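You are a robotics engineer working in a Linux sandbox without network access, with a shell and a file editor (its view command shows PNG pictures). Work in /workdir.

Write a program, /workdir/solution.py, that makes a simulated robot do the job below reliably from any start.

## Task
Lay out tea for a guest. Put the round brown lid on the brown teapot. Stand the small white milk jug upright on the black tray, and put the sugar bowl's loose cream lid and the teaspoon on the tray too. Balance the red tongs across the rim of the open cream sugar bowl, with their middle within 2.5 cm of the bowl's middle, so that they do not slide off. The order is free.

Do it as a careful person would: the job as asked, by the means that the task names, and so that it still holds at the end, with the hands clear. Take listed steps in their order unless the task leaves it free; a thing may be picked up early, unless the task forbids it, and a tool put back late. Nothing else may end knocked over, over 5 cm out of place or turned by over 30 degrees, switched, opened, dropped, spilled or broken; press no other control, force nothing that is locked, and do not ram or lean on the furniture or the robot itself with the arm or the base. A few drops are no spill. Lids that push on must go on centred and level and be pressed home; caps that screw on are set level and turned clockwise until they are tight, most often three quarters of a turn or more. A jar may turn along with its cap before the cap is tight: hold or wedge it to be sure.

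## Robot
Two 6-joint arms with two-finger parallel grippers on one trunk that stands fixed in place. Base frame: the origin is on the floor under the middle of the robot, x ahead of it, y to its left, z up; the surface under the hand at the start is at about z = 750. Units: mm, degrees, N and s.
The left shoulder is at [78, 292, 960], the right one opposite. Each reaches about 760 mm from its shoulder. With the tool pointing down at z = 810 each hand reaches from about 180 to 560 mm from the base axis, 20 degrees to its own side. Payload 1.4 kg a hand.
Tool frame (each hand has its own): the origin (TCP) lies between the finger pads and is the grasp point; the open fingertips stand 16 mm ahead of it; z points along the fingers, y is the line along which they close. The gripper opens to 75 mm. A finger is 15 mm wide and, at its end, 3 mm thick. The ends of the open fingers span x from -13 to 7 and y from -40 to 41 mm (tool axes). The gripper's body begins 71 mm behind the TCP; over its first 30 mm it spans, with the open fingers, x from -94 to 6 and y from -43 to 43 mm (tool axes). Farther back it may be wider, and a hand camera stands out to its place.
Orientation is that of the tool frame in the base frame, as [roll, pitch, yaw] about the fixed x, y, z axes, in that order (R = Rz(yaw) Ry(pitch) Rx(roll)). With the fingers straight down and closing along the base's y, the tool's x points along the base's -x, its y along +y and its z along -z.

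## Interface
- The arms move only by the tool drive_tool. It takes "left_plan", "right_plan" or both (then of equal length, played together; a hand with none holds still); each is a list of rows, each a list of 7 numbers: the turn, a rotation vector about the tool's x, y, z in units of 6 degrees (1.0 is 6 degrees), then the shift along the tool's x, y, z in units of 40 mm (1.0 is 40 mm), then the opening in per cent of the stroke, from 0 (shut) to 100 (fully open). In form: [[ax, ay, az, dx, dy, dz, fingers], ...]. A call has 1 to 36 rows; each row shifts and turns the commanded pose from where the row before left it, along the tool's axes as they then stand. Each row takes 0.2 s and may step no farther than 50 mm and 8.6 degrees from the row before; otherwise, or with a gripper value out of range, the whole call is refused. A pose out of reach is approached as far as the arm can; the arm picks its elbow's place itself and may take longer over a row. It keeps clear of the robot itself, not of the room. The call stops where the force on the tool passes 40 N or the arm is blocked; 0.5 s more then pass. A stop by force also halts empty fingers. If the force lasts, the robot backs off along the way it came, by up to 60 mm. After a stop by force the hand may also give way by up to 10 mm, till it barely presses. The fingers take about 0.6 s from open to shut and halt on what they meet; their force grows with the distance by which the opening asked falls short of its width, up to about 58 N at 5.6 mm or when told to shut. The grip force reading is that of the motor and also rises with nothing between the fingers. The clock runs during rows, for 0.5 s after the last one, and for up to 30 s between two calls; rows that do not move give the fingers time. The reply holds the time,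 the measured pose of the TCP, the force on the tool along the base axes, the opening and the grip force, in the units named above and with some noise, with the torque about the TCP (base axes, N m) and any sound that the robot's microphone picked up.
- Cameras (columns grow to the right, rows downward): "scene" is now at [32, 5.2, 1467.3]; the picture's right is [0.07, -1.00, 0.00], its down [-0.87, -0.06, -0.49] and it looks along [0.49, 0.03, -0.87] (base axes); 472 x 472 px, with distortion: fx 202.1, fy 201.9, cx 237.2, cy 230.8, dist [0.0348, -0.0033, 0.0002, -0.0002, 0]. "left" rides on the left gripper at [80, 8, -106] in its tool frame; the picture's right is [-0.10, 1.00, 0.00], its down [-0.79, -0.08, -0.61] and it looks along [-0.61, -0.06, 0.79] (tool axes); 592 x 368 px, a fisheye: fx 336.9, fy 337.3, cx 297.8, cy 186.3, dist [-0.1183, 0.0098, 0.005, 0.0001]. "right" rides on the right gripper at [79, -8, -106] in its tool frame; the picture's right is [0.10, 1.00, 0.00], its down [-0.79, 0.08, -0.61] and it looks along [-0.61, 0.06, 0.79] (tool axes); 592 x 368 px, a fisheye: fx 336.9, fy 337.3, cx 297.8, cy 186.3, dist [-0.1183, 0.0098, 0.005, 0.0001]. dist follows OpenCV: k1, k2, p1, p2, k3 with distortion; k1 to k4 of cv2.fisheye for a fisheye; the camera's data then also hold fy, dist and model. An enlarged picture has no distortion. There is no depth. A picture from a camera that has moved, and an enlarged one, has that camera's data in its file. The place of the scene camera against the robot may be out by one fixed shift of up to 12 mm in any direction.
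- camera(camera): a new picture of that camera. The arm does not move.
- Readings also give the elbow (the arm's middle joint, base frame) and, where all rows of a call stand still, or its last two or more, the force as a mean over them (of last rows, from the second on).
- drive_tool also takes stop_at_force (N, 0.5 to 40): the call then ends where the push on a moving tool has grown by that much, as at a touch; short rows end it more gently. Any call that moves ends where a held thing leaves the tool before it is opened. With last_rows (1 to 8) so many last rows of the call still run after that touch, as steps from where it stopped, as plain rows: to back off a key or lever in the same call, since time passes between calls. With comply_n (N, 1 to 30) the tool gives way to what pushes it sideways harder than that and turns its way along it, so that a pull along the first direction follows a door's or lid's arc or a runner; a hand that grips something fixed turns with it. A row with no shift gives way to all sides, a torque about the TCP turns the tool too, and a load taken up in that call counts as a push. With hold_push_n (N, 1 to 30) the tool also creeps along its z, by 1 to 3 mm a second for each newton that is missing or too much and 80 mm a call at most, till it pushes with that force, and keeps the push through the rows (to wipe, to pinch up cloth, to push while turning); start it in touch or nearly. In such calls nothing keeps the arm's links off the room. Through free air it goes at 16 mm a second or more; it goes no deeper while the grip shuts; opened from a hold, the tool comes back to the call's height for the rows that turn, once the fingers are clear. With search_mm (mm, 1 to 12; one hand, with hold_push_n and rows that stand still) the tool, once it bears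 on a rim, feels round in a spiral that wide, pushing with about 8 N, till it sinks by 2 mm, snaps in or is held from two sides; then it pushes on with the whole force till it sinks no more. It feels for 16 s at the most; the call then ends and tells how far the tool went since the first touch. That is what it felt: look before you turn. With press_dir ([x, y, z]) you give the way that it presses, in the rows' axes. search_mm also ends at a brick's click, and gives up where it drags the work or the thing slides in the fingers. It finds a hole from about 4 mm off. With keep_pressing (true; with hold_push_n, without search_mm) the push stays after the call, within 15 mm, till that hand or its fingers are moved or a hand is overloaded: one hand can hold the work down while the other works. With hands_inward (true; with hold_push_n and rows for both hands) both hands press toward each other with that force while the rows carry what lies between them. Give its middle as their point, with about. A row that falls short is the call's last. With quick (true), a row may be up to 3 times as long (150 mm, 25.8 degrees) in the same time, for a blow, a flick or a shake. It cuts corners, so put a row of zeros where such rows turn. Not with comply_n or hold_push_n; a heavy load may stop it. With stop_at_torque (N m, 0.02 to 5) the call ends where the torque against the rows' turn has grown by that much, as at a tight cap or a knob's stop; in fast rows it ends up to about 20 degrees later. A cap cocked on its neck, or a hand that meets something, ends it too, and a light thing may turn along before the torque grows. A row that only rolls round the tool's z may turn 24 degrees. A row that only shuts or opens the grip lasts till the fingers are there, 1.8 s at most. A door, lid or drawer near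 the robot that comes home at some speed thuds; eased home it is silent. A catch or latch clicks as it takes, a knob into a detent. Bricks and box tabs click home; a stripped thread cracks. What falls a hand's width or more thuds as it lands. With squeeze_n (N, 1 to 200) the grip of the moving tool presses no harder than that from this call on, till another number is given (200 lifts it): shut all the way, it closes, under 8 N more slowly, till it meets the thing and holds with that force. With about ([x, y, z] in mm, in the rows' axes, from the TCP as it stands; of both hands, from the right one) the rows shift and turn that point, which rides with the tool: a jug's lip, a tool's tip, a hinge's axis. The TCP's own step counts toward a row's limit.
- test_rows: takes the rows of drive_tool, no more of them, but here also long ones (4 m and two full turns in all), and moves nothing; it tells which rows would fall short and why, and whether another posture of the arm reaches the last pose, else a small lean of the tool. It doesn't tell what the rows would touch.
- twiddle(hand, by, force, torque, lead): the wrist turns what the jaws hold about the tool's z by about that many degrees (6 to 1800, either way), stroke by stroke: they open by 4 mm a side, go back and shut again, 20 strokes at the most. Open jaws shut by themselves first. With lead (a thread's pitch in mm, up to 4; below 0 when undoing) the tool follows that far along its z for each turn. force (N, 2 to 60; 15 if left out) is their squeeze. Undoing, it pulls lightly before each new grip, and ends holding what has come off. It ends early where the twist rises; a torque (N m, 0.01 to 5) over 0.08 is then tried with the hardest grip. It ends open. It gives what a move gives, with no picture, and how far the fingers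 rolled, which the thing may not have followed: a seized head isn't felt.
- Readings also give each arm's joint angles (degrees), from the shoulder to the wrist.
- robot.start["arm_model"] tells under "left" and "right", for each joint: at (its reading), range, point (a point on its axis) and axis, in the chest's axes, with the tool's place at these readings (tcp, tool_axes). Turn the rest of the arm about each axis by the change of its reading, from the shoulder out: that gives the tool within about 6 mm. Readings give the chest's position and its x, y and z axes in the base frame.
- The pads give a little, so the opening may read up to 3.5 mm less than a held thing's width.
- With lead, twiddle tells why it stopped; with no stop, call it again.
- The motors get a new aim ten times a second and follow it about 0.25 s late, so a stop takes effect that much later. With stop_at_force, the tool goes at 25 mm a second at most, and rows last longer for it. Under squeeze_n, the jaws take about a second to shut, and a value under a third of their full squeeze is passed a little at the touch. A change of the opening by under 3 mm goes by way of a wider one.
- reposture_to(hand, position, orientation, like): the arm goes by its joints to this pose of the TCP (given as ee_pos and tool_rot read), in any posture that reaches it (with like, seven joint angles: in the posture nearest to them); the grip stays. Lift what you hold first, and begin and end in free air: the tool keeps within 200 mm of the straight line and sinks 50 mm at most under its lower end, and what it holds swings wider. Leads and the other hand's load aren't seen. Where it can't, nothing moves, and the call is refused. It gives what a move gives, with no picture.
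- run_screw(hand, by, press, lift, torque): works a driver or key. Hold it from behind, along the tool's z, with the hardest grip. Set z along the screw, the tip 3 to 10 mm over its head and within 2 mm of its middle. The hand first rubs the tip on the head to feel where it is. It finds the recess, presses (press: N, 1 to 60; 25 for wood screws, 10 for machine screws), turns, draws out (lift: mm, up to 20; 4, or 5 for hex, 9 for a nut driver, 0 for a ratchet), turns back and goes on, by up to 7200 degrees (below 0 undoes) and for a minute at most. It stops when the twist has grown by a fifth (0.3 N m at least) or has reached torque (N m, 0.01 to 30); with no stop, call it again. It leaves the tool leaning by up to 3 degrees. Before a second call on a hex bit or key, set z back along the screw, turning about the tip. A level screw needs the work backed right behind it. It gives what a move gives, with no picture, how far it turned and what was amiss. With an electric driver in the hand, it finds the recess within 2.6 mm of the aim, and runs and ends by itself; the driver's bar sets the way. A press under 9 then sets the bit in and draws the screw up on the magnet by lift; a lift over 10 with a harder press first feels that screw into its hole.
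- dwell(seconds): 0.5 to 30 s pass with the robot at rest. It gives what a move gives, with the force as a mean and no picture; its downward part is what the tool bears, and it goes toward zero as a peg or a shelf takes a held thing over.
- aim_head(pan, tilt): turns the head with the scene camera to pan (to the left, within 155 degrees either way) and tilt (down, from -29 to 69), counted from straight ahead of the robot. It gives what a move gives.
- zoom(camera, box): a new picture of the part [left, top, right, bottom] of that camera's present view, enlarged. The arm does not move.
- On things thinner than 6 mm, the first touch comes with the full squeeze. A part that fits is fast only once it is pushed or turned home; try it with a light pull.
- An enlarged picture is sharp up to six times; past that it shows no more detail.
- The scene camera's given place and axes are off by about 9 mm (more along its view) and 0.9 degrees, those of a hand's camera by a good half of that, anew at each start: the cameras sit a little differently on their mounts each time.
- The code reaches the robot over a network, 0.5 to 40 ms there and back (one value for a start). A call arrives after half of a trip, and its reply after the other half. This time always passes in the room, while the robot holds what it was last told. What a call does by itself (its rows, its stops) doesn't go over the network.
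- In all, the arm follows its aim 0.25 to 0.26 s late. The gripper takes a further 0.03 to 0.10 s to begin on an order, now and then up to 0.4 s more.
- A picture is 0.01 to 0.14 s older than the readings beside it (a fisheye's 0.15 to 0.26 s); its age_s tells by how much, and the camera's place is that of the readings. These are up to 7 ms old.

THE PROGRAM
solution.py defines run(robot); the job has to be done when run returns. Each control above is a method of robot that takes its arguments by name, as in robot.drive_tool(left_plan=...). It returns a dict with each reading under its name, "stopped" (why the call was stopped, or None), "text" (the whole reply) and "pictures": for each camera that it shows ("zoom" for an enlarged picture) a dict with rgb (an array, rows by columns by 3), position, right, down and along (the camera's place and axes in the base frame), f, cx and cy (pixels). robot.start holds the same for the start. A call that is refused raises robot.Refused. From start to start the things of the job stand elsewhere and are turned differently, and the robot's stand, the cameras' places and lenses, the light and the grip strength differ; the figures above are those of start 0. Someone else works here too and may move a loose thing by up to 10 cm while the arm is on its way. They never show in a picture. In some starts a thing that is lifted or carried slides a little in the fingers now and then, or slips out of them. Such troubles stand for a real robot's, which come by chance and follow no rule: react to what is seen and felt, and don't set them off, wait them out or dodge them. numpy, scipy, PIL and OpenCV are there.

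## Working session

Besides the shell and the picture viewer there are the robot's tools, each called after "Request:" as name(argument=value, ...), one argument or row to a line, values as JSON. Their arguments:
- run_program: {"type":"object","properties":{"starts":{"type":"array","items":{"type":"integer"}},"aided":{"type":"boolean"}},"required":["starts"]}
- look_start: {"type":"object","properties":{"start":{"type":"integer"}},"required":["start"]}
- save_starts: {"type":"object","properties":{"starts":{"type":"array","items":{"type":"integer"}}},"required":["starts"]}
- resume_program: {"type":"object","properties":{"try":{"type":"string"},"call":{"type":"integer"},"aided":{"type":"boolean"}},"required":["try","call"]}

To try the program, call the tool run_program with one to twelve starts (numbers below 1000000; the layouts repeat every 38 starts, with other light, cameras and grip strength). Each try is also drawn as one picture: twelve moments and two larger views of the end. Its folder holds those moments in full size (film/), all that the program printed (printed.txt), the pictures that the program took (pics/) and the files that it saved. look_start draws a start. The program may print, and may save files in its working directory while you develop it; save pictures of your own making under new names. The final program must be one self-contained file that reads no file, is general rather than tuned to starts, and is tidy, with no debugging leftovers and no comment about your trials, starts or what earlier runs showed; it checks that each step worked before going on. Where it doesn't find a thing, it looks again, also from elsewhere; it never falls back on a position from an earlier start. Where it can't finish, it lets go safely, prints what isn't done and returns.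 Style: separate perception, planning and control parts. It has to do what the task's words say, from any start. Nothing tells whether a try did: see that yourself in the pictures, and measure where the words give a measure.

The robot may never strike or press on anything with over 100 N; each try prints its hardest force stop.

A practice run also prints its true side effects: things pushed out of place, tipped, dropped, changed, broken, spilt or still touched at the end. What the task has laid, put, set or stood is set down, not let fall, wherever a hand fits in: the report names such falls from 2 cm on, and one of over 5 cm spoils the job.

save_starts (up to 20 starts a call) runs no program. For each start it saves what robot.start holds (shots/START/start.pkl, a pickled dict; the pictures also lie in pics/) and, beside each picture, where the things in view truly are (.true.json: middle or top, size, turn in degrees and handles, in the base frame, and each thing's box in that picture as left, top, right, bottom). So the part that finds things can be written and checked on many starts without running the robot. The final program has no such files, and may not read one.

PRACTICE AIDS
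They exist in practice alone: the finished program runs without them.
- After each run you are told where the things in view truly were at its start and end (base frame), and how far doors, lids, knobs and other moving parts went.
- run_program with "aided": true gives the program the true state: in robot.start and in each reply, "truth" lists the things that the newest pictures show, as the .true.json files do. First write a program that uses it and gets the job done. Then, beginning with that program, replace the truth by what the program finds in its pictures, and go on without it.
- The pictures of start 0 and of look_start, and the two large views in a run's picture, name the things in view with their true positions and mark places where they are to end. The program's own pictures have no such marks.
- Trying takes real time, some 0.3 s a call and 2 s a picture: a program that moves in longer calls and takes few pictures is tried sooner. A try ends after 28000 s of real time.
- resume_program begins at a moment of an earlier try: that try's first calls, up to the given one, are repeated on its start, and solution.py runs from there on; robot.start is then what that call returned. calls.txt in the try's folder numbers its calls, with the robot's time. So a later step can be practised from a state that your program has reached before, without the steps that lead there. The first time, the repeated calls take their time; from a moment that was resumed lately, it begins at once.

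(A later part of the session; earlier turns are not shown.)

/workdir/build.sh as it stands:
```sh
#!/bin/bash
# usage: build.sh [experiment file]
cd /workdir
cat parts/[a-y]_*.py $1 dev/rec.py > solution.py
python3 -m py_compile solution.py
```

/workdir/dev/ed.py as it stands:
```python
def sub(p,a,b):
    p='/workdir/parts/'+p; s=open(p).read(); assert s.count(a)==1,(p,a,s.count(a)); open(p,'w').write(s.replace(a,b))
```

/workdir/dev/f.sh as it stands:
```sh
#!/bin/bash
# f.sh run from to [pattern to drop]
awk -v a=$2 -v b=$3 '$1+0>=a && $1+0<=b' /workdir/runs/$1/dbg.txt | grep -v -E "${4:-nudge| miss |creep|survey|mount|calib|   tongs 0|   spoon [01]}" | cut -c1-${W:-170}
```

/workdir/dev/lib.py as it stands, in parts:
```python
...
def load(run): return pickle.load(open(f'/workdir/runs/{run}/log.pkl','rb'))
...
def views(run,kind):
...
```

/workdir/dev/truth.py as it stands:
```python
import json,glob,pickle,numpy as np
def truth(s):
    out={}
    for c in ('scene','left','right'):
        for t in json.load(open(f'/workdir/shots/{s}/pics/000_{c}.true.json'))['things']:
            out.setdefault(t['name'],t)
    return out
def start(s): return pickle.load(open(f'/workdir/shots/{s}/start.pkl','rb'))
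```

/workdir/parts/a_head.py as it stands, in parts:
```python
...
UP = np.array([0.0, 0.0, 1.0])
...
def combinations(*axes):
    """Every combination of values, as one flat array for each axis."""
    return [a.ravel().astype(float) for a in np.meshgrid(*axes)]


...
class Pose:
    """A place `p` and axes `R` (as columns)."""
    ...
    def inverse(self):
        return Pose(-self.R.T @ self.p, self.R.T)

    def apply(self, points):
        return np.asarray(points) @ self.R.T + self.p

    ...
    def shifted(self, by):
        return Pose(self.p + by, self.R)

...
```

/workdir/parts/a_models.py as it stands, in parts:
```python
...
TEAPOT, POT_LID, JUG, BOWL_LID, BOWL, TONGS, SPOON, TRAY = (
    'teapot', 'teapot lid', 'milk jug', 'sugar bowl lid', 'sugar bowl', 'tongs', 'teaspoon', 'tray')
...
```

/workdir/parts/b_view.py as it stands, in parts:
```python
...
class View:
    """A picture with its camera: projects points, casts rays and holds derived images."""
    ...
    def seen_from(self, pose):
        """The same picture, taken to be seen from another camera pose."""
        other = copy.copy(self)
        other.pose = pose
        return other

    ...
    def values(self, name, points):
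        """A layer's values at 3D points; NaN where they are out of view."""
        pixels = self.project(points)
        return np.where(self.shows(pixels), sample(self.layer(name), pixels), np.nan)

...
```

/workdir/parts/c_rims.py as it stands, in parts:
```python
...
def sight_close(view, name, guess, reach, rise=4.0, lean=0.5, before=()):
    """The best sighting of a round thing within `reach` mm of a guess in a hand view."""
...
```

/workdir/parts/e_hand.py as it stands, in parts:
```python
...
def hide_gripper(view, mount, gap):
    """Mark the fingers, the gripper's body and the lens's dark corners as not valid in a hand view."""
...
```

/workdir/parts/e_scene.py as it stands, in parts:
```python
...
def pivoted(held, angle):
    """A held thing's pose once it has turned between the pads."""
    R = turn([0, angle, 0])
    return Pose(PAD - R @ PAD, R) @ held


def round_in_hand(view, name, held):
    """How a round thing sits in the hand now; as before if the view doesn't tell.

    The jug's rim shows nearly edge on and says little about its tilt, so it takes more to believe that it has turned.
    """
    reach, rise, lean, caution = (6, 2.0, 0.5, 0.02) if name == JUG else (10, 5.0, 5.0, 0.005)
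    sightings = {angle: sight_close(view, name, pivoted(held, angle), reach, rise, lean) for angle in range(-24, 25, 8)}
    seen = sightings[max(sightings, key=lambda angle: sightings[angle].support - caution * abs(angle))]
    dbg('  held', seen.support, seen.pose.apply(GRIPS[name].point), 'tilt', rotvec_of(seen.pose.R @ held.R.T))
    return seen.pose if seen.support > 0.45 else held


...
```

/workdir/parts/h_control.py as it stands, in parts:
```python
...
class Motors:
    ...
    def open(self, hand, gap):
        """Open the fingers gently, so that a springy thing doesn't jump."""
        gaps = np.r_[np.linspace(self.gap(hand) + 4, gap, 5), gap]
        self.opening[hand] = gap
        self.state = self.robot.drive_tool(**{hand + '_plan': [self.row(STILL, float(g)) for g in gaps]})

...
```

```bash
cd /workdir; cat parts/d_stencil.py parts/f_calib.py; dev/f.sh 033_start140 0 999 | grep -v TRUE | head -70
```

```text
# ---- Other things are found by stencils: points that lie on them and points that lie beside them ----

def oval(x, along, across, z, count):
    return vec(x, 0, z) + heading(np.arange(count) * 360.0 / count) * [along, across, 0]


def both_sides(points):
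    return np.r_[points, points * [1, -1, 1]]


def sides(weight, points):
    """An outline along a line of points and its mirror image."""
    return weight, both_sides(points), both_sides(unit(np.cross(UP, np.gradient(points, axis=0))))


def frame(half_x, half_y, z):
    side = np.r_[line((-half_x, half_y, z), (half_x, half_y, z), 24), line((half_x, 0, z), (half_x, half_y, z), 8),
                 line((-half_x, 0, z), (-half_x, half_y, z), 8)]
    return both_sides(side)


@dataclass(frozen=True, eq=False)
class Stencil:
    """Groups of (layer, weight, points) and outlines as (weight, points, normals), in the thing's frame."""
    groups: tuple
    outlines: tuple = ()

    def terms(self, view, pose):
        """(layer, points, weights) for a thing at a pose; its score is the sum of their weighted means."""
        areas = [(layer, pose.apply(points), np.full((len(points), 1), weight))
                 for layer, weight, points in self.groups]
        edges = [('bold edges', pose.apply(points), weight * edge_weights(view, pose, points, normals))
                 for weight, points, normals in self.outlines]
        return areas + edges

    def score(self, view, pose, shifts, spins):
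        """Scores of a pose for every shift (n, 3) and turn about the vertical (m,), as an (m, n) array."""
        return np.stack([sum(weighted_mean(view, view.layer(layer), points + shifts[:, None], weights)
                             for layer, points, weights in self.terms(view, pose.spun(spin))) for spin in spins])

    def refine(self, view, guess, reach, swing):
        """The best pose and its score within `reach` mm and `swing` degrees of a guess."""
        pose = guess
        for _ in range(3):
            steps = np.linspace(-reach, reach, 2 * int(np.clip(reach / 2, 3, 12)) + 1)
            spins = np.linspace(-swing, swing, 2 * int(np.clip(swing / 2.5, 2, 8)) + 1)
            shifts = block(steps, steps, [0])
            scores = self.score(view, pose, shifts, spins)
            i, j = np.unravel_index(scores.argmax(), scores.shape)
            pose = pose.spun(spins[i]).shifted(shifts[j])
            reach, swing = steps[1] - steps[0], spins[1] - spins[0]
        return pose, scores.max()

    def search(self, plan, z, yaws, shrink=2, count=3):
        """The best few (pose, score) anywhere in a plan view, best first."""
        middle, half = vec(*plan.pose.p[:2], z), (250 if shrink > 2 else 120) // shrink
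        size, images, maps = 2 * half + 1, {}, []
        for layer in {term[0] for term in self.terms(plan, standing(*middle))}:
            image = np.atleast_3d(plan.layer(layer)) * plan.valid[..., None]
            images[layer] = [blur(channel, 0.8 * shrink)[::shrink, ::shrink].copy() for channel in cv2.split(image)]
        for yaw in yaws:
            kernels = {layer: np.zeros((size, size, len(images[layer])), np.float32) for layer in images}
            for layer, points, weights in self.terms(plan, standing(*middle, yaw)):
                offsets = np.round((plan.project(points) - plan.project(middle)) / shrink).astype(int) + half
                np.add.at(kernels[layer], (offsets[:, 1], offsets[:, 0]), weights / len(points))
            maps.append(sum(cv2.filter2D(image, -1, kernel, borderType=cv2.BORDER_CONSTANT)
                            for layer in images for image, kernel in zip(images[layer], cv2.split(kernels[layer]))))
        found = []
        for pixel in peaks(np.max(maps, 0), count, 14 // shrink + 5):
            yaw = yaws[np.argmax([m[int(pixel[1]), int(pixel[0])] for m in maps])]
            found.append(self.refine(plan, standing(*plan.at_height(pixel * shrink, z)[0], yaw), 14, 5))
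        return sorted(found, key=lambda item: -item[1])


# The tongs' red hinge end and tips, and the ground round them and between their arms.
TONGS_RED = np.r_[both_sides(np.r_[line((-62, 7, 17), (18, 16, 17), 20), line((56, 21, 17), (78, 22, 17), 8)]),
                  line((-88, 0, 17), (-68, 0, 17), 6)]
TONGS_GROUND = np.r_[both_sides(np.r_[line((-62, 19, 17), (18, 28, 17), 10), line((30, 18, 17), (42, 19, 17), 4),
                                      line((92, 16, 17), (92, 28, 17), 3)]),
                     line((0, 0, 17), (80, 0, 17), 10), line((-102, -4, 17), (-102, 4, 17), 3)]
SPOON_HANDLE = np.r_[line((-66, 4.8, 3), (-40, 4, 5), 7), line((-36, 3.9, 5), (18, 2.2, 10), 12)]
SPOON_BOWL = oval(46, 23, 14, 11, 28)[1:13]
STENCILS = {
    TONGS: Stencil((('scarlet', 1.0, TONGS_RED), ('scarlet', -0.5, TONGS_GROUND))),
    SPOON: Stencil((('glint', 0.2, oval(46, 5, 3, 5, 6)), ('scarlet', -1.5, oval(46, 12, 7, 5, 12))),
                   (sides(0.5, SPOON_HANDLE), sides(0.5, SPOON_BOWL), sides(-0.2, line((-96, 4, 2), (-78, 4, 2), 5)))),
    TRAY: Stencil((('black', 0.5, frame(*TRAY_HALF - 4, 14)), ('black', 0.5, frame(*TRAY_HALF - 14, 10)),
                   ('black', -0.4, frame(*TRAY_HALF + 5, 14)), ('black', -0.3, frame(*TRAY_HALF + 16, 10)))),
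}

# Handles and spouts tell which way the teapot and the jug are turned.
POT_HANDLE = vec((64, 0, 82), (78, 0, 83), (91, 0, 77), (99, 0, 64), (99, 0, 50), (90, 0, 37), (76, 0, 29))
POT_SPOUT = line((-66, 0, 44), (-103, 0, 89), 7)
JUG_HANDLE = vec((38, 0, 84), (48, 0, 86), (58, 0, 83), (67, 0, 74), (71, 0, 62), (68, 0, 50), (58, 0, 39))
JUG_SPOUT = both_sides(line((-37.5, 1, 98.5), (-32, 8.5, 98.5), 5))
YAW_STENCILS = {
    TEAPOT: Stencil((('brown', 1.0, POT_HANDLE), ('brown', 1.0, POT_SPOUT),
                     ('brown', -0.4, both_sides(np.r_[POT_HANDLE[2:5], POT_SPOUT[3:]] + [0, 20, 0])))),
    JUG: Stencil((('china', 0.2, JUG_HANDLE), ('china', -0.15, both_sides(JUG_HANDLE + [0, 13, 0])),
                  ('light', 1.0, JUG_SPOUT), ('light', -1.0, line((-29, -5, 98.5), (-29, 5, 98.5), 5))),
                 (sides(0.6, line((-37, 2, 99), (-27, 14, 99), 7)),
                  sides(-0.6, line((-29.5, 1, 99), (-29, 6, 99), 3)))),
}


def find_yaw(plan, name, place):
    yaws = np.arange(0.0, 360.0, 3.0)
    return yaws[YAW_STENCILS[name].score(plan, standing(*place), np.zeros((1, 3)), yaws).argmax()]


# ======================================================================================
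# Calibration
# ======================================================================================

# An arm's errors: six joint zeros, sag at shoulder, elbow and wrist, and the camera's turn on its mount.
ARM_MEAN = vec(0, 0, 0, 0, 0, 0, 0.25, 0.1, 0.5, -0.25, -0.3, 0)
ARM_SPREAD = vec(0.9, 1.1, 1.5, 2.2, 1.3, 3.2, 0.2, 0.2, 0.35, 0.5, 0.4, 0.3)
HEAD_SPREAD = vec(12, 12, 15, 1, 1, 1)
PLAY = 0.25


@dataclass
class ArmModel:
    """Maps the motors' reading of a hand's pose to where the hand truly is, and back."""
    hand: str
    mount: Pose = None
    errors: np.ndarray = field(default_factory=ARM_MEAN.copy)

    def true(self, reading):
        joints = joints_for(self.hand, reading.p, reading.R)[0]
        levers = np.sin(np.radians(np.cumsum(joints[1:4]))) * [UPPER_ARM, FOREARM[0], 150]
        sag = self.errors[6:9] * np.cumsum(levers[::-1])[::-1] / [400, 300, 100]
        return pose_at(self.hand, joints + self.errors[:6] + np.r_[0, sag, 0, 0])

    def reading_for(self, true):
        reading = true
        for _ in range(5):
            reached = self.true(reading)
            reading = Pose(reading.p + true.p - reached.p, true.R @ reached.R.T @ reading.R)
        return reading

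    def camera(self, reading):
        tips, R = FINGER_APEXES.mean(0), turn(self.errors[9:])
        return self.true(reading) @ Pose(tips - R @ tips, R) @ self.mount


@dataclass
class Look:
    """A hand camera's picture with the hand's reading."""
    hand: str
    reading: Pose
    view: View


def corrected(pose, errors):
    return Pose(pose.p + errors[:3], turn(errors[3:]) @ pose.R)


def rough_turn(looks, arm, things):
    """The turn of a hand camera, in its own axes, that brings most expected rims onto rims in its pictures."""
    reach, steps = 90, np.arange(-11, 11.1, 0.7)
    turns = np.stack(np.meshgrid(steps, steps, np.arange(-8, 8.1, 2)), -1).reshape(-1, 3)
    matrices = Rotation.from_rotvec(turns, degrees=True).as_matrix()
    score = -0.002 * (turns**2).sum(1)
    for look in looks:
        view = look.view.seen_from(arm.camera(look.reading))
        for name, pose in things.items():
            centre = rim_centre(name, pose)
            if np.abs(view.project(centre) - view.centre).max() < 330 and np.linalg.norm(centre - view.pose.p) < 560:
                votes = cv2.dilate(np.maximum(rim_votes(view, name, pose, reach) - 0.3, 0), np.ones((15, 15)))
                shifts = view.project(view.pose.apply(view.pose.local(centre) @ matrices)) - view.project(centre)
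                score = score + sample(np.pad(blur(votes, 3), 1), shifts + reach + 1)
    return turns[score.argmax()]


def sight_near(view, name, guess, reach, rise=20.0, lean=0.0):
    """Find a round thing within `reach` pixels of where it is expected; None if it isn't in view."""
    centre = rim_centre(name, guess)
    if view.shows(outline(view, RIMS[name][0], guess)[0]).mean() < 0.3:
        return None
    shift = peaks(rim_votes(view, name, guess, reach), 1, 1)[0] - reach
    there = view.pose.p + view.rays(view.project(centre) + shift)[0] * np.linalg.norm(centre - view.pose.p)
    return fit_round(view, name, guess.shifted(there - centre), rise, lean)


def miss_in_sigmas(expected, measured, focal):
    """Differences between two points in a camera's axes, scaled by how well a rim's centre is measured."""
    distance = np.linalg.norm(measured)
    along = (expected - measured) @ measured / distance
    return np.r_[(expected - measured - along * measured / distance) * focal / distance / 0.7, along / distance / 0.015]


class Calibration:
    """Corrects the head camera and both arms, so that all cameras agree on where the round things stand."""

    def __init__(self, plan, things):
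        self.head = np.zeros(6)
        self.arms = {hand: ArmModel(hand) for hand in HANDS}
        self.plan_pose = plan.pose
        self.landmarks = {name: plan.pose.local(rim_centre(name, pose)) for name, pose in things.items()}
        self.matches = []

    def things(self, head):
        camera, found = corrected(self.plan_pose, head), {}
        for name, seen in self.landmarks.items():
            ray = camera.R @ seen
            x, y, _ = camera.p + ray * (DESK + RIMS[name][0].height - camera.p[2]) / ray[2]
            found[name] = standing(x, y)
        return found

    def match(self, looks, turns, reach):
        self.matches = []
        for index, look in enumerate(looks):
            camera = self.arms[look.hand].camera(look.reading)
            view = look.view.seen_from(Pose(camera.p, camera.R @ turn(turns[look.hand])))
            for name, pose in self.things(self.head).items():
                near = np.linalg.norm(pose.p - camera.p) < 600
                seen = near and sight_near(view, name, pose, reach, lean=0.5 if reach < 15 else 4.0)
                if seen and seen.support > 0.5:
                    self.matches.append((index, name, view.pose.local(rim_centre(name, seen.pose))))

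    def adjust(self, looks):
        """Least squares over all errors; each look may also have a little play of its own."""
        def unpack(x):
            arms = {hand: replace(self.arms[hand], errors=ARM_MEAN + ARM_SPREAD * part)
                    for hand, part in zip(HANDS, np.split(x[6:6 + 2 * len(ARM_MEAN)], 2))}
            return x[:6] * HEAD_SPREAD, arms, x[6 + 2 * len(ARM_MEAN):].reshape(-1, 3) * PLAY

        def misses(x):
            head, arms, play = unpack(x)
            things = self.things(head)
            cameras = [corrected(arms[look.hand].camera(look.reading), np.r_[0, 0, 0, own])
                       for look, own in zip(looks, play)]
            return np.array([miss_in_sigmas(cameras[i].local(rim_centre(name, things[name])), seen,
                                            looks[i].view.focal[0]) for i, name, seen in self.matches]).reshape(-1, 4)

        x = np.zeros(6 + 2 * len(ARM_MEAN) + 3 * len(looks))
        for tolerance in (1000, 30, 10, 4, 3, 3):
            miss = misses(x)
            slope = np.stack([(misses(x + 0.01 * e) - miss).ravel() / 0.01 for e in np.eye(len(x))], 1)
            weight = np.repeat(1 / (1 + (miss**2).sum(1) / tolerance**2), 4)
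            x -= np.linalg.solve(slope.T * weight @ slope + np.eye(len(x)), slope.T @ (weight * miss.ravel()) + x)
        self.head, self.arms, _ = unpack(x)
        return np.linalg.norm(misses(x), axis=1)

    def solve(self, looks):
        """Returns, for each hand, how many rims in its looks agree with the result."""
        turns = {hand: rough_turn([look for look in looks if look.hand == hand], arm, self.things(self.head))
                 for hand, arm in self.arms.items()}
        for reach in (22, 12, 5):
            self.match(looks, turns, reach)
            misses = self.adjust(looks)
            turns = dict.fromkeys(HANDS, np.zeros(3))
        agreed = [looks[match[0]].hand for match, miss in zip(self.matches, misses) if miss < 4]
        return {hand: agreed.count(hand) for hand in HANDS}
40 34.9 MOVE teapot lid left 5.18 True 50.0 [519.83 231.5  789.43] [699.87 476.84 834.  ]
47 48.8   locate teapot lid 0.9 [ 2.95 -0.13 -1.23] [ 0.01 -0.  ]
52 52.2   locate teapot lid 0.83 [ 0.62 -0.44 -0.17] [0. 0.]
57 55.8 pad at [ 0.41  0.19 10.57] 748.61
58 57.9 gap 18.8
67 64.0   held 0.85 [-0.85 -0.42 11.76] tilt [-0.05  1.16  0.06]
67 64.0 carry 2.13 [699.87 476.84 834.  ] 87.5
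70 71.0   held 0.82 [ 3.59 -0.43 15.21] tilt [0.01 1.15 0.  ]
74 73.9   held 0.77 [ 4.06 -0.36 15.49] tilt [-0.38 -1.54  0.49]
74 73.9   locate teapot 0.83 [-3.53  2.5   2.28] [ 0.01 -0.01]
84 81.8   lid above -7.21
93 89.9   check lid 0.72 1.03 0.51 1.61
109 99.1 MOVE sugar bowl lid left 2.69 True 35.0 [628.18 113.92 788.19] [ 376.38 -140.42  755.  ]
116 117.1   locate sugar bowl lid 0.2 [-19.49  -4.9   -2.15] [0. 0.]
116 117.1   tipped 0.3 [-28.07  -3.88   4.47] [ 0.24 -0.17]
116 117.1 SETBACK the hand camera does not find the sugar bowl lid
133 127.4 MOVE sugar bowl lid left 3.6 True 35.0 [592.42  73.94 788.19] [ 376.38 -140.42  755.  ]
140 146.0   locate sugar bowl lid 0.74 [-0.1  -1.33  2.05] [0.01 0.01]
148 151.6   locate sugar bowl lid 0.75 [0.33 0.3  0.54] [0.   0.01]
155 156.8 pad at [-1.74  0.19  7.65] 752.58
156 158.7 gap 18.8
165 164.9   held 0.73 [-1.46 -0.26  8.55] tilt [-0.27  0.07  0.19]
165 164.9 carry 2.8 [ 376.38 -140.42  755.  ] 15.35
168 173.0   held 0.85 [-0.71 -0.17  6.31] tilt [-0.56 -0.22  0.4 ]
168 173.0   tray 5 5
168 173.0   tray 8 8
168 173.0   tray 0 0
168 173.0   tray 3 3
181 182.8   touch 4.27
199 195.9 MOVE teaspoon right 2.42 True 10.0 [398.53   9.31 767.85] [ 429.33 -221.12  755.  ]
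207 214.2   locate teaspoon 0.69 [-0.22 -2.22  0.  ] 0.71
212 217.4   locate teaspoon 0.71 [-2.67 -1.11  0.  ] -0.14
221 224.1 pad at [ 3.13 -0.79 16.07] 746.77
222 226.6 gap 5.5
230 231.9 carry 2.59 [ 411.33 -220.89  755.  ] 40.19
233 238.5   tray 0 0
233 238.5   tray 5 5
233 238.5   tray 0 0
233 238.5   tray 8 8
247 248.6   touch -5.12
265 259.1 MOVE milk jug right 5.74 True 50.0 [612.45 -12.67 834.43] [ 410.29 -300.88  755.  ]
269 273.5   locate milk jug 0.78 [ 1.9  -4.52 -0.96] [-0.01 -0.  ]
275 277.8   locate milk jug 0.69 [ 0.66 -1.43 -0.54] [-0.02  0.01]
287 286.6 pad at [-1.9   0.55  7.9 ] 748.5
288 287.9 gap 62.3
297 294.4   held 0.11 [4.65 2.78 8.88] tilt [ 0.14 -0.09 -0.16]
297 294.4 carry 2.59 [ 410.29 -300.88  755.  ] 20.83
300 301.3   held 0.12 [-0.24 -5.93  7.45] tilt [ 0.7   0.16 -0.83]
300 301.3   tray 0 0
300 301.3   tray 0 0
300 301.3   tray 6 6
300 301.3   tray 2 2
312 310.4   touch 21.03
312 310.4 SETBACK something is in its place
320 316.1 carry 1.96 [619.92 -14.39 750.  ] 3.69
323 322.6   held 0.39 [-3.78 -4.46  8.83] tilt [-0.25 -1.67  0.31]
333 330.5   touch 21.59
356 347.8 MOVE milk jug right 3.08 True 40.0 [599.83 -24.94 834.16] [ 410.51 -300.88  755.  ]
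359 361.3   locate milk jug 0.77 [-0.42 -3.16 -0.13] [-0.01 -0.01]
366 366.3   locate milk jug 0.76 [ 0.96 -1.64 -0.51] [-0.01 -0.01]
374 372.3 pad at [ 0.39  0.   10.18] 747.86
375 373.6 gap 62.1
387 381.9   held 0.85 [-4.73  0.43  7.34] tilt [ 0.15  0.05 -0.13]
387 381.9 carry 2.46 [ 410.51 -300.88  755.  ] 14.78
390 389.0   held 0.8 [-4.7   0.85  6.58] tilt [ 0.46  0.85 -0.39]
390 389.0   tray 0 0
390 389.0   tray 0 0
390 389.0   tray 6 6
390 389.0   tray 2 2
405 400.2   touch 0.59
```

```bash
cd /workdir; dev/f.sh 033_start140 286 345 'survey|mount|calib' | grep -E "TRUE|held|touch|gap"; cat dev/hv.py | head -40; cd dev; python3 hv.py 033_start140:297,300,323,387
```

```text
288 287.9 gap 62.3
290        TRUE milk jug [626. -23. 800.   1.] -31.0 
291        TRUE milk jug [622. -24. 801.   2.] -31.0 
292        TRUE milk jug [624. -23. 807.   2.] -31.0 
293        TRUE milk jug [629. -18. 800.   0.] -32.0 
295        TRUE milk jug [625. -21. 801.   1.] -32.0 
297 294.4   held 0.11 [4.65 2.78 8.88] tilt [ 0.14 -0.09 -0.16]
298        TRUE milk jug [ 406. -301.  826.    4.] -19.0 
300 301.3   held 0.12 [-0.24 -5.93  7.45] tilt [ 0.7   0.16 -0.83]
301        TRUE milk jug [ 416. -301.  828.    2.] -19.0 
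302        TRUE milk jug [ 417. -301.  824.    2.] -19.0 
303        TRUE milk jug [ 419. -301.  820.    1.] -19.0 
304        TRUE milk jug [ 419. -301.  816.    1.] -19.0 
305        TRUE milk jug [ 420. -301.  813.    1.] -19.0 
306        TRUE milk jug [ 419. -301.  808.    1.] -19.0 
307        TRUE milk jug [ 421. -301.  806.    1.] -19.0 
309        TRUE milk jug [ 424. -301.  805.    2.] -19.0 
310        TRUE milk jug [ 426. -301.  806.    5.] -19.0 
311        TRUE milk jug [ 429. -300.  806.    8.] -19.0 
312        TRUE milk jug [ 431. -300.  806.    9.] -19.0 
312 310.4   touch 21.03
314        TRUE milk jug [ 426. -301.  806.    5.] -19.0 
317        TRUE milk jug [ 428. -301.  809.    5.] -19.0 
318        TRUE milk jug [ 431. -301.  813.    4.] -19.0 
319        TRUE milk jug [ 434. -301.  816.    3.] -19.0 
320        TRUE milk jug [ 436. -301.  819.    3.] -19.0 
321        TRUE milk jug [611. -21. 812.  10.] 8.0 
323 322.6   held 0.39 [-3.78 -4.46  8.83] tilt [-0.25 -1.67  0.31]
324        TRUE milk jug [614. -16. 805.  10.] 8.0 
325        TRUE milk jug [623. -12. 806.   8.] 8.0 
326        TRUE milk jug [624. -11. 803.   8.] 8.0 
327        TRUE milk jug [625. -11. 801.   7.] 8.0 
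328        TRUE milk jug [626. -10. 801.   9.] 8.0 
329        TRUE milk jug [627.  -9. 801.  11.] 8.0 
333        TRUE milk jug [629.  -8. 801.  13.] 8.0 
333 330.5   touch 21.59
336        TRUE milk jug [630.  -7. 801.  15.] 7.0 
338        TRUE milk jug [627.  -9. 801.  16.] 8.0 
339        TRUE milk jug [616. -17. 800.   0.] 10.0 
from lib import *
ims=[]
for spec in sys.argv[1:]:
    run,idx=spec.split(':'); want=list(map(int,idx.split(',')))
    for o in views(run,'hand'):
        if o['i'] not in want: continue
        v=o['view']; im=u8((v.rgb/255)**.7*255+~v.valid[...,None]*vec(0,0,30))
        for n,p in o['things'].items():
            if n in RIMS: draw(im,outline(v,RIMS[n][0],p)[0][::3],r=10)
            elif n==TONGS: draw(im,v.project(p.apply(STENCILS[n].groups[0][2]))[::2],r=10)
            elif n==SPOON: draw(im,v.project(p.apply(np.r_[SPOON_HANDLE,SPOON_BOWL]))[::2],r=10)
        cv2.putText(im,run[4:]+' '+str(o['i']),(80,20),0,.6,(0,255,255)); ims.append(im[:330,50:540])
save('a',ims,3)
```

View /workdir/v/a.png

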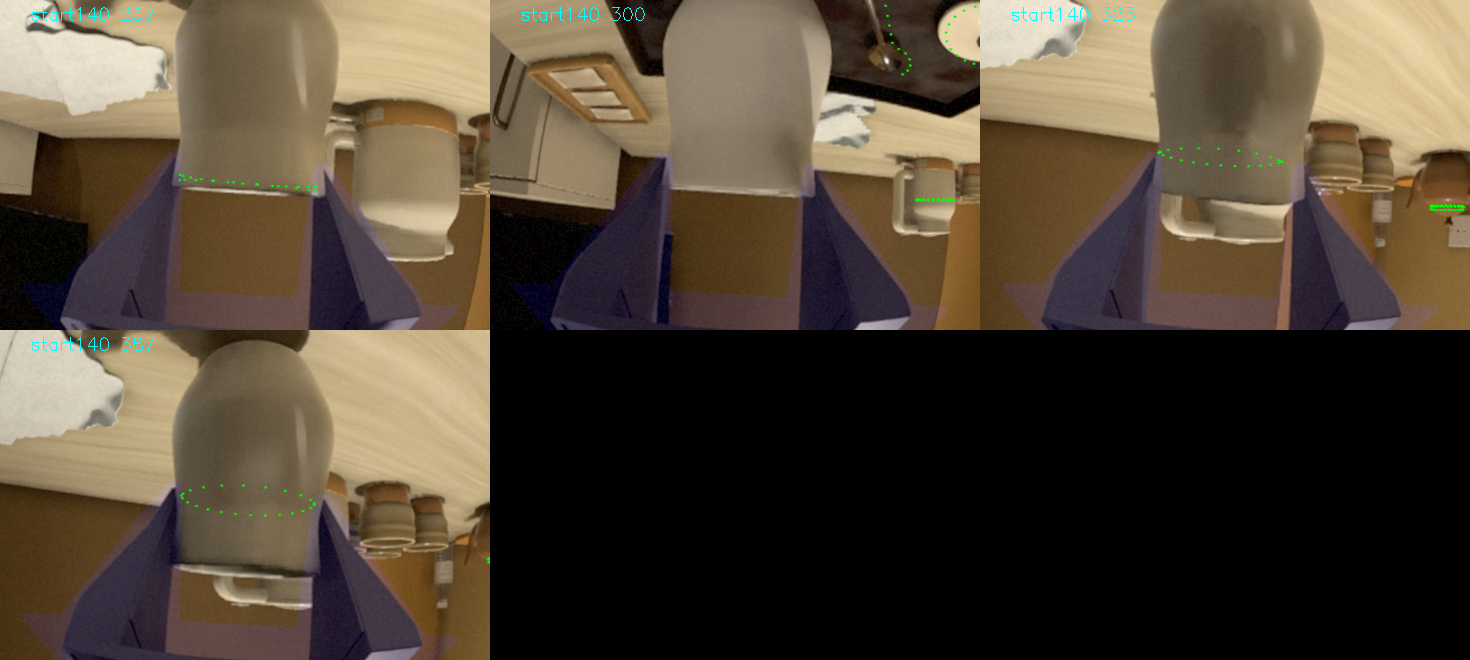

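```bash
cd /workdir/dev; cat lib.py; ls; du -sh ../runs; df -h /workdir | tail -1; ls ../runs | wc -l; cat t61.py
```

```text
import os,sys,glob,pickle,time,json
sys.path.insert(0,'/workdir/dev')
for _f in sorted(glob.glob('/workdir/parts/[a-y]_*.py')): exec(compile(open(_f).read(),_f,'exec'))
from truth import truth as _truth
def truth(s): return _truth(s%38)
np.set_printoptions(precision=2,suppress=True,linewidth=170)
def load(run): return pickle.load(open(f'/workdir/runs/{run}/log.pkl','rb'))
def pic(d): return View(next(iter(d['pictures'].values())))
def u8(im): return np.ascontiguousarray(np.clip(im,0,255).astype(np.uint8))
def draw(im,uv,s=1,col=(0,255,0),r=14):
    for u in np.atleast_2d(uv):
        if np.all(np.abs(u)<1e4): cv2.circle(im,tuple(int(k) for k in np.round(((u+.5)*s-.5)*16)),r,col,-1,cv2.LINE_AA,4)
def save(name,ims,n):
    ims=[u8(i if i.ndim==3 else np.dstack([i]*3)) for i in ims]; h=max(i.shape[0] for i in ims); w=max(i.shape[1] for i in ims)
    ims=[np.pad(i,((0,h-i.shape[0]),(0,w-i.shape[1]),(0,0))) for i in ims]
    ims+=[ims[0]*0]*(-len(ims)%n)
    cv2.imwrite('/workdir/v/'+name+'.png',np.vstack([np.hstack(ims[i:i+n]) for i in range(0,len(ims),n)])[:,:,::-1])
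S9=[49,51,53,57,65,69,70,71,72,73,74]
def dbg(*a):
    if os.environ.get("D"): print(*[round(float(x),3) if isinstance(x,(float,np.floating)) else x for x in a],end=" ")
from replay import replay
def views(run,kind):
    L=load(run)
    for o in replay(run):
        if o['kind']!=kind: continue
        o=dict(o); o['things']={n:Pose(*p) for n,p in o['things'].items()}
        if kind=='hand':
            v=pic(L[o['i']][1]); hide_gripper(v,Pose(*o['mount']),o['gap']); o['view']=v.seen_from(Pose(*o['pose'])); o['tool']=Pose(*o['tool'])
        else:
            ov=pic(L[o['i']][1]); T=[pic(d) for t,d in L[o['i']+1:o['i']+9]]
            for t in T: match_exposure(t,ov)
            cam=corrected(ov.pose,o['head']); o['view']=plan_view([v.seen_from(cam) for v in T+[ov]],cam.p,*DESK_AREA)
        yield o
def seats(f='seat'):
    for d in pickle.load(open('/tmp/'+f+'.pkl','rb')):
        p,R=d['pose']; v=View(dict(rgb=d['rgb'],position=p,right=R[:,0],down=R[:,1],along=R[:,2],f=d['focal'][0],fy=d['focal'][1],cx=d['centre'][0],cy=d['centre'][1],dist=d['dist'],model='fisheye')); v.valid=d['valid']
        yield dict(d,view=v,tool=Pose(*d['tool']),held=Pose(*d['held']),pot=Pose(*d['pot']))
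def plans():
    for d in pickle.load(open('/tmp/plans.pkl','rb')):
        v=View(dict(rgb=d['rgb'],position=d['eye'],right=[0,-1,0],down=[-1,0,0],along=[0,0,-1],f=d['focal'][0],cx=d['centre'][0],cy=d['centre'][1])); v.valid=d['valid']
        yield dict(d,view=v,things={n:Pose(*p) for n,p in d['things'].items()})
a1.py
a2.py
a3.py
a4.py
a5.py
a6.py
a7.py
base0.py
e1.py
e2.py
e20.py
e21.py
e3.py
e30.py
e31.py
e32.py
e4.py
e5.py
e6.py
e7.py
e8.py
ed.py
f.sh
fit.py
geo.py
handcal.pkl
handobs.pkl
hv.py
kin.py
lib.py
p0.py
pv.py
rec.py
release_026.py
replay.py
scenecal.pkl
sum.py
t1.py
t10.py
t11.py
t12.py
t13.py
t14.py
t15.py
t16.py
t17.py
t18.py
t19.py
t2.py
t20.py
t21.py
t22.py
t23.py
t24.py
t25.py
t26.py
t27.py
t28.py
t29.py
t3.py
t30.py
t31.py
t32.py
t33.py
t34.py
t35.py
t36.py
t37.py
t38.py
t39.py
t4.py
t40.py
t41.py
t42.py
t43.py
t44.py
t45.py
t46.py
t47.py
t48.py
t49.py
t5.py
t50.py
t51.py
t52.py
t53.py
t54.py
t55.py
t56.py
t57.py
t58.py
t59.py
t6.py
t60.py
t61.py
t62.py
t63.py
t64.py
t65.py
t66.py
t67.py
t68.py
t69.py
t7.py
t70.py
t71.py
t72.py
t8.py
t9.py
truth.py
11G	../runs
/dev/vda        252G   13G   69G  16% /
134
import glob,re
for f in sorted(glob.glob('/workdir/runs/0[12]*/dbg.txt')):
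    L=open(f).read().split('\n')
    for i,l in enumerate(L):
        if 'held thing left' in l:
            n=int(l.split()[0]); mv=[k for k in L[:i] if ' MOVE ' in k][-1]; name=re.search(r'MOVE (.*) (left|right)',mv).group(1)
            T=[k for k in L if 'TRUE '+name+' [' in k and k.split()[0].isdigit()]
            before=[k for k in T if int(k.split()[0])<n][-1:]; after=[k for k in T if n<=int(k.split()[0])<=n+10][-1:]
            g=lambda a: a and re.search(r'\[.*?\]',a[0]).group(0)
            print(f[14:-8],n,name,re.search(r'row \d+',l).group(0),g(before),'->',g(after))
```

```bash
cd /workdir/dev; cat > t73.py <<'EOF'
from lib import *
out=[]
for d in sorted(glob.glob('/workdir/runs/0[123]*/views.pkl')):
    run=d.split('/')[-2]
    O=[o for o in pickle.load(open(d,'rb')) if o['kind']=='hand' and o.get('load') in (JUG,POT_LID,BOWL_LID) and o.get('truth')]
    if not O: continue
    L=load(run)
    for o in O:
        t=[t for t in o['truth'] if t['name']==o['load']]
        if not t: continue
        out.append(dict(run=run,i=o['i'],load=o['load'],pic=next(iter(L[o['i']][1]['pictures'].values())),mount=o['mount'],gap=o['gap'],pose=o['pose'],tool=o['tool'],held=o['held'],centre=t[0]['centre'],tilt=t[0].get('tilt')))
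pickle.dump(out,open('/tmp/held.pkl','wb')); print(len(out),Counter(o['load'] for o in out))
EOF
python3 t73.py
cat > t74.py <<'EOF'
from lib import *
def old(view, name, held):
    reach, rise, lean, caution = (6, 2.0, 0.5, 0.02)
    sightings = {angle: sight_close(view, name, pivoted(held, angle), reach, rise, lean) for angle in range(-24, 25, 8)}
    seen = sightings[max(sightings, key=lambda angle: sightings[angle].support - caution * abs(angle))]
    return seen
def new(view, name, held):
    reach, rise, lean, caution = (6, 2.0, 0.5, 0.02)
    s = {(angle,drop): sight_close(view, name, pivoted(held, angle) @ Pose(-drop*UP,np.eye(3)), reach, rise, lean) for angle in range(-24, 25, 8) for drop in (0,7,14,21)}
    k=max(s, key=lambda k: s[k].support - caution * abs(k[0]) - 0.005*k[1])
    return s[k],k
for o in pickle.load(open('/tmp/held.pkl','rb')):
    if o['load']!=JUG: continue
    v=View(o['pic']); hide_gripper(v,Pose(*o['mount']),o['gap']); tool=Pose(*o['tool']); v=v.seen_from(tool.inverse()@Pose(*o['pose'])); held=Pose(*o['held'])
    a=old(v,JUG,held); t0=time.time(); b,k=new(v,JUG,held); dt=time.time()-t0
    f=lambda p:(round((tool@p).apply(50*UP)[2]-o['centre'][2]), round(np.degrees(np.arccos((tool@p).R[2,2]))))
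    if a.support<0.6 or k[1] or abs(f(a.pose)[0])>6: print(o['run'],o['i'],'true tilt',o['tilt'],'prior',f(held),'old %.2f'%a.support,f(a.pose),'new %.2f'%b.support,f(b.pose),k,'%.1fs'%dt,flush=True)
EOF
timeout 560 python3 t74.py
```

```text
516 Counter({'teapot lid': 274, 'milk jug': 128, 'sugar bowl lid': 114})
021_start14 397 true tilt 1 prior (-6, 1) old 0.59 (0, 1) new 0.59 (0, 1) (0, 0) 0.8s
021_start16 294 true tilt 2 prior (1, 1) old 0.43 (3, 1) new 0.43 (3, 1) (0, 0) 0.8s
021_start18 268 true tilt 0 prior (-2, 1) old 0.58 (1, 1) new 0.58 (1, 1) (0, 0) 0.8s
021_start20 284 true tilt 5 prior (0, 3) old 0.61 (2, 3) new 0.68 (0, 4) (0, 7) 0.8s
021_start21 292 true tilt 1 prior (0, 0) old 0.58 (-2, 1) new 0.58 (-2, 1) (0, 0) 0.8s
021_start21 295 true tilt 5 prior (1, 3) old 0.60 (3, 3) new 0.60 (3, 3) (0, 0) 0.8s
021_start22 268 true tilt 1 prior (-1, 1) old 0.59 (2, 0) new 0.59 (2, 0) (0, 0) 0.8s
021_start23 295 true tilt 0 prior (-2, 0) old 0.55 (1, 1) new 0.55 (1, 1) (0, 0) 0.8s
021_start24 290 true tilt 1 prior (-3, 1) old 0.57 (1, 1) new 0.57 (1, 1) (0, 0) 0.8s
022_start30 297 true tilt 0 prior (-2, 1) old 0.56 (-2, 1) new 0.64 (-1, 2) (0, 7) 1.4s
022_start32 384 true tilt 3 prior (14, 1) old 0.33 (13, 1) new 0.54 (4, 2) (0, 7) 1.5s
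022_start32 387 true tilt 3 prior (14, 2) old 0.46 (9, 6) new 0.53 (-1, 1) (0, 21) 1.5s
022_start32 547 true tilt 3 prior (-1, 1) old 0.54 (-1, 1) new 0.54 (-1, 1) (0, 0) 1.4s
022_start35 352 true tilt 5 prior (0, 1) old 0.58 (3, 7) new 0.58 (3, 7) (-8, 0) 1.6s
022_start35 355 true tilt 11 prior (13, 3) old 0.35 (19, 3) new 0.35 (19, 3) (0, 0) 1.5s
022_start35 377 true tilt 3 prior (23, 2) old 0.16 (21, 3) new 0.51 (8, 2) (0, 14) 1.5s
022_start35 439 true tilt 0 prior (-4, 0) old 0.54 (1, 1) new 0.54 (1, 1) (0, 0) 1.8s
022_start35 442 true tilt 4 prior (-2, 2) old 0.54 (-2, 2) new 0.54 (-2, 2) (0, 0) 1.5s
022_start37 341 true tilt 0 prior (0, 0) old 0.59 (2, 1) new 0.59 (2, 1) (0, 0) 1.7s
022_start52 300 true tilt 0 prior (-3, 1) old 0.58 (1, 2) new 0.58 (1, 2) (0, 0) 1.7s
023_start100 263 true tilt 3 prior (3, 2) old 0.68 (3, 2) new 0.76 (3, 1) (0, 7) 1.5s
023_start108 323 true tilt 0 prior (2, 0) old 0.52 (3, 1) new 0.58 (1, 1) (0, 7) 1.9s
023_start108 326 true tilt 1 prior (1, 1) old 0.47 (-1, 2) new 0.54 (0, 1) (0, 7) 1.4s
023_start111 317 true tilt 1 prior (0, 0) old 0.57 (1, 1) new 0.57 (1, 1) (0, 0) 1.8s
023_start76 268 true tilt 1 prior (0, 1) old 0.60 (0, 1) new 0.60 (0, 1) (0, 0) 1.5s
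023_start77 316 true tilt 1 prior (0, 1) old 0.56 (1, 1) new 0.56 (1, 1) (0, 0) 1.7s
023_start79 335 true tilt 1 prior (-2, 1) old 0.57 (2, 1) new 0.57 (2, 1) (0, 0) 1.4s
023_start85 337 true tilt 0 prior (-2, 1) old 0.59 (-1, 1) new 0.59 (-1, 1) (0, 0) 1.4s
024_start81 274 true tilt 1 prior (-2, 1) old 0.57 (2, 0) new 0.57 (2, 0) (0, 0) 1.5s
024_start81 277 true tilt 2 prior (-2, 2) old 0.58 (-1, 2) new 0.58 (-1, 2) (0, 0) 1.7s
024_start84 266 true tilt 1 prior (5, 0) old 0.59 (4, 1) new 0.59 (4, 1) (0, 0) 1.5s
024_start84 269 true tilt 1 prior (-2, 3) old 0.58 (-2, 3) new 0.66 (-2, 1) (0, 7) 1.5s
024_start91 278 true tilt 0 prior (4, 0) old 0.40 (7, 0) new 0.40 (7, 0) (0, 0) 1.6s
024_start91 281 true tilt 4 prior (7, 4) old 0.55 (11, 12) new 0.55 (11, 12) (8, 0) 1.4s
024_start91 284 true tilt 4 prior (12, 5) old 0.56 (12, 5) new 0.56 (12, 5) (0, 0) 1.5s
024_start91 291 true tilt 3 prior (7, 5) old 0.58 (7, 6) new 0.58 (7, 6) (0, 0) 1.7s
024_start91 363 true tilt 3 prior (4, 0) old 0.26 (9, 1) new 0.26 (9, 1) (0, 0) 1.6s
024_start91 366 true tilt 4 prior (7, 3) old 0.28 (15, 3) new 0.28 (15, 3) (0, 0) 1.7s
024_start92 295 true tilt 1 prior (-2, 1) old 0.39 (2, 0) new 0.39 (2, 0) (0, 0) 1.6s
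024_start92 298 true tilt 4 prior (-1, 4) old 0.38 (4, 4) new 0.38 (4, 4) (0, 0) 1.6s
024_start94 268 true tilt 0 prior (-2, 0) old 0.59 (1, 1) new 0.59 (1, 1) (0, 0) 1.4s
024_start94 271 true tilt 2 prior (-1, 3) old 0.59 (-2, 2) new 0.59 (-2, 2) (0, 0) 1.4s
024_start94 277 true tilt 2 prior (-2, 2) old 0.57 (0, 2) new 0.57 (0, 2) (0, 0) 1.4s
024_start94 339 true tilt 2 prior (0, 2) old 0.59 (0, 3) new 0.68 (-3, 2) (0, 7) 1.5s
024_start95 266 true tilt 0 prior (8, 1) old 0.53 (1, 3) new 0.53 (1, 3) (0, 0) 1.5s
024_start95 269 true tilt 1 prior (2, 2) old 0.54 (3, 2) new 0.54 (3, 2) (0, 0) 1.4s
027_start126 207 true tilt 0 prior (-1, 0) old 0.54 (2, 0) new 0.59 (-1, 1) (0, 7) 1.5s
027_start130 278 true tilt 1 prior (3, 1) old 0.30 (1, 1) new 0.30 (1, 1) (0, 0) 1.4s
027_start130 281 true tilt 4 prior (2, 4) old 0.33 (1, 4) new 0.33 (1, 4) (0, 0) 1.4s
033_start132 286 true tilt 4 prior (1, 0) old 0.57 (2, 2) new 0.61 (1, 2) (0, 7) 1.7s
033_start133 281 true tilt 0 prior (-1, 0) old 0.57 (-1, 1) new 0.57 (-1, 1) (0, 0) 1.4s
033_start135 306 true tilt 1 prior (-1, 1) old 0.60 (1, 1) new 0.65 (-2, 1) (0, 7) 1.4s
033_start137 295 true tilt 1 prior (-1, 0) old 0.59 (1, 1) new 0.59 (1, 1) (0, 0) 1.6s
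033_start138 270 true tilt 1 prior (-3, 1) old 0.56 (-1, 2) new 0.62 (-2, 0) (0, 7) 1.6s
033_start139 272 true tilt 0 prior (-2, 1) old 0.56 (1, 1) new 0.56 (1, 1) (0, 0) 1.5s
033_start140 297 true tilt 1 prior (20, 0) old 0.11 (15, 0) new 0.84 (1, 1) (0, 14) 1.4s
033_start140 300 true tilt 4 prior (20, 4) old 0.12 (19, 4) new 0.80 (1, 5) (0, 14) 1.4s
033_start140 323 true tilt 10 prior (22, 3) old 0.39 (22, 1) new 0.61 (5, 3) (0, 14) 1.4s
```

```bash
cd /workdir/dev; cat > e1.py <<'EOF'
from ed import sub
sub('e_scene.py', '''    """How a round thing sits in the hand now; as before if the view doesn't tell.

    The jug's rim shows nearly edge on and says little about its tilt, so it takes more to believe that it has turned.
    """
    reach, rise, lean, caution = (6, 2.0, 0.5, 0.02) if name == JUG else (10, 5.0, 5.0, 0.005)
    sightings = {angle: sight_close(view, name, pivoted(held, angle), reach, rise, lean) for angle in range(-24, 25, 8)}
    seen = sightings[max(sightings, key=lambda angle: sightings[angle].support - caution * abs(angle))]
''', '''    """How a round thing sits in the hand now, turned or slid down; as before if the view doesn't tell.

    The jug's rim shows nearly edge on and says little about its tilt, so it takes more to believe that it has turned.
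    """
    reach, rise, lean, caution, most_slide = (6, 2.0, 0.5, 0.02, 21) if name == JUG else (10, 5.0, 5.0, 0.005, 0)
    rated = []
    for angle, slide in zip(*combinations(np.arange(-24, 25, 8), np.arange(0, most_slide + 1, 7))):
        seen = sight_close(view, name, pivoted(held.shifted(-slide * held.R[:, 2]), angle), reach, rise, lean)
        rated.append((seen.support - caution * abs(angle) - 0.005 * slide, seen))
    seen = max(rated, key=lambda item: item[0])[1]
''')
EOF
PYTHONPATH=. python3 e1.py; sed -i 's#runs/0\[12\]\*#runs/0[1-9]*#' t61.py; python3 t61.py; cd ..; ./build.sh
```

```text
016_start7 171 teaspoon row 1 [315. -33. 757.  18.] -> [ 381. -350.  779.    3.]
016_start8 130 sugar bowl lid row 1 [553. 129. 768.   0.] -> []
018_start25 72 teapot lid row 8 [577. 211. 797.   0.] -> [541. 243. 770.   0.]
018_start28 350 tongs row 11 [440. 425. 791.   0.] -> [418. 357. 765.   0.]
018_start6 196 sugar bowl lid row 9 [644. 108. 793.   0.] -> [575.  78. 768.   0.]
020_start11 206 teaspoon row 9 [247.  49. 785.  22.] -> [269.  10. 757.  18.]
020_start13 448 sugar bowl lid row 11 [633. 129. 794.   0.] -> [551.  83. 768.   0.]
020_start13 561 milk jug row 11 [605. -63. 822.   1.] -> [ 613. -132.  800.    0.]
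021_start14 138 sugar bowl lid row 21 [520. 143. 793.   0.] -> [435.  -6. 776.  15.]
021_start14 398 milk jug row 7 [571.  -2. 824.   1.] -> [561.  -9. 800.   0.]
022_start32 76 teapot lid row 17 [451. 130. 791.   1.] -> [470. 226. 770.   0.]
022_start32 121 teapot lid row 12 [470. 227. 798.   0.] -> [417. 262. 770.   0.]
022_start32 499 teapot lid row 1 [417. 262. 781.   0.] -> [414. 267. 770.   0.]
022_start55 158 sugar bowl lid row 15 [590.  35. 791.   1.] -> [455.   7. 774.  11.]
023_start111 204 teaspoon row 8 [364.  17. 781.   1.] -> [378. -10. 757.  18.]
023_start78 272 milk jug row 9 [557. -61. 825.   0.] -> [532. -78. 800.   0.]
023_start79 69 teapot lid row 8 [552. 224. 796.   0.] -> [527. 247. 770.   0.]
023_start79 114 teapot lid row 15 [526. 247. 798.   0.] -> [541. 296. 770.   0.]
023_start79 160 sugar bowl lid row 11 [568. 120. 794.   0.] -> [483.  82. 768.   0.]
024_start86 66 teapot lid row 1 [579. 177. 775.   4.] -> [580. 175. 770.   0.]
024_start86 199 teaspoon row 11 [403.  20. 785.   0.] -> [404. -65. 769.  18.]
027_start126 96 sugar bowl lid row 9 [648. 156. 796.   0.] -> [599. 146. 768.   0.]
031_start71 75 teapot lid row 18 [647. 283. 794.   1.] -> [658. 390. 770.   0.]
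032_start50 64 teapot lid row 1 [511. 322. 792.   0.] -> [512. 322. 770.   0.]
033_start141 216 teaspoon row 1 [450.  30. 757.   5.] -> []
```

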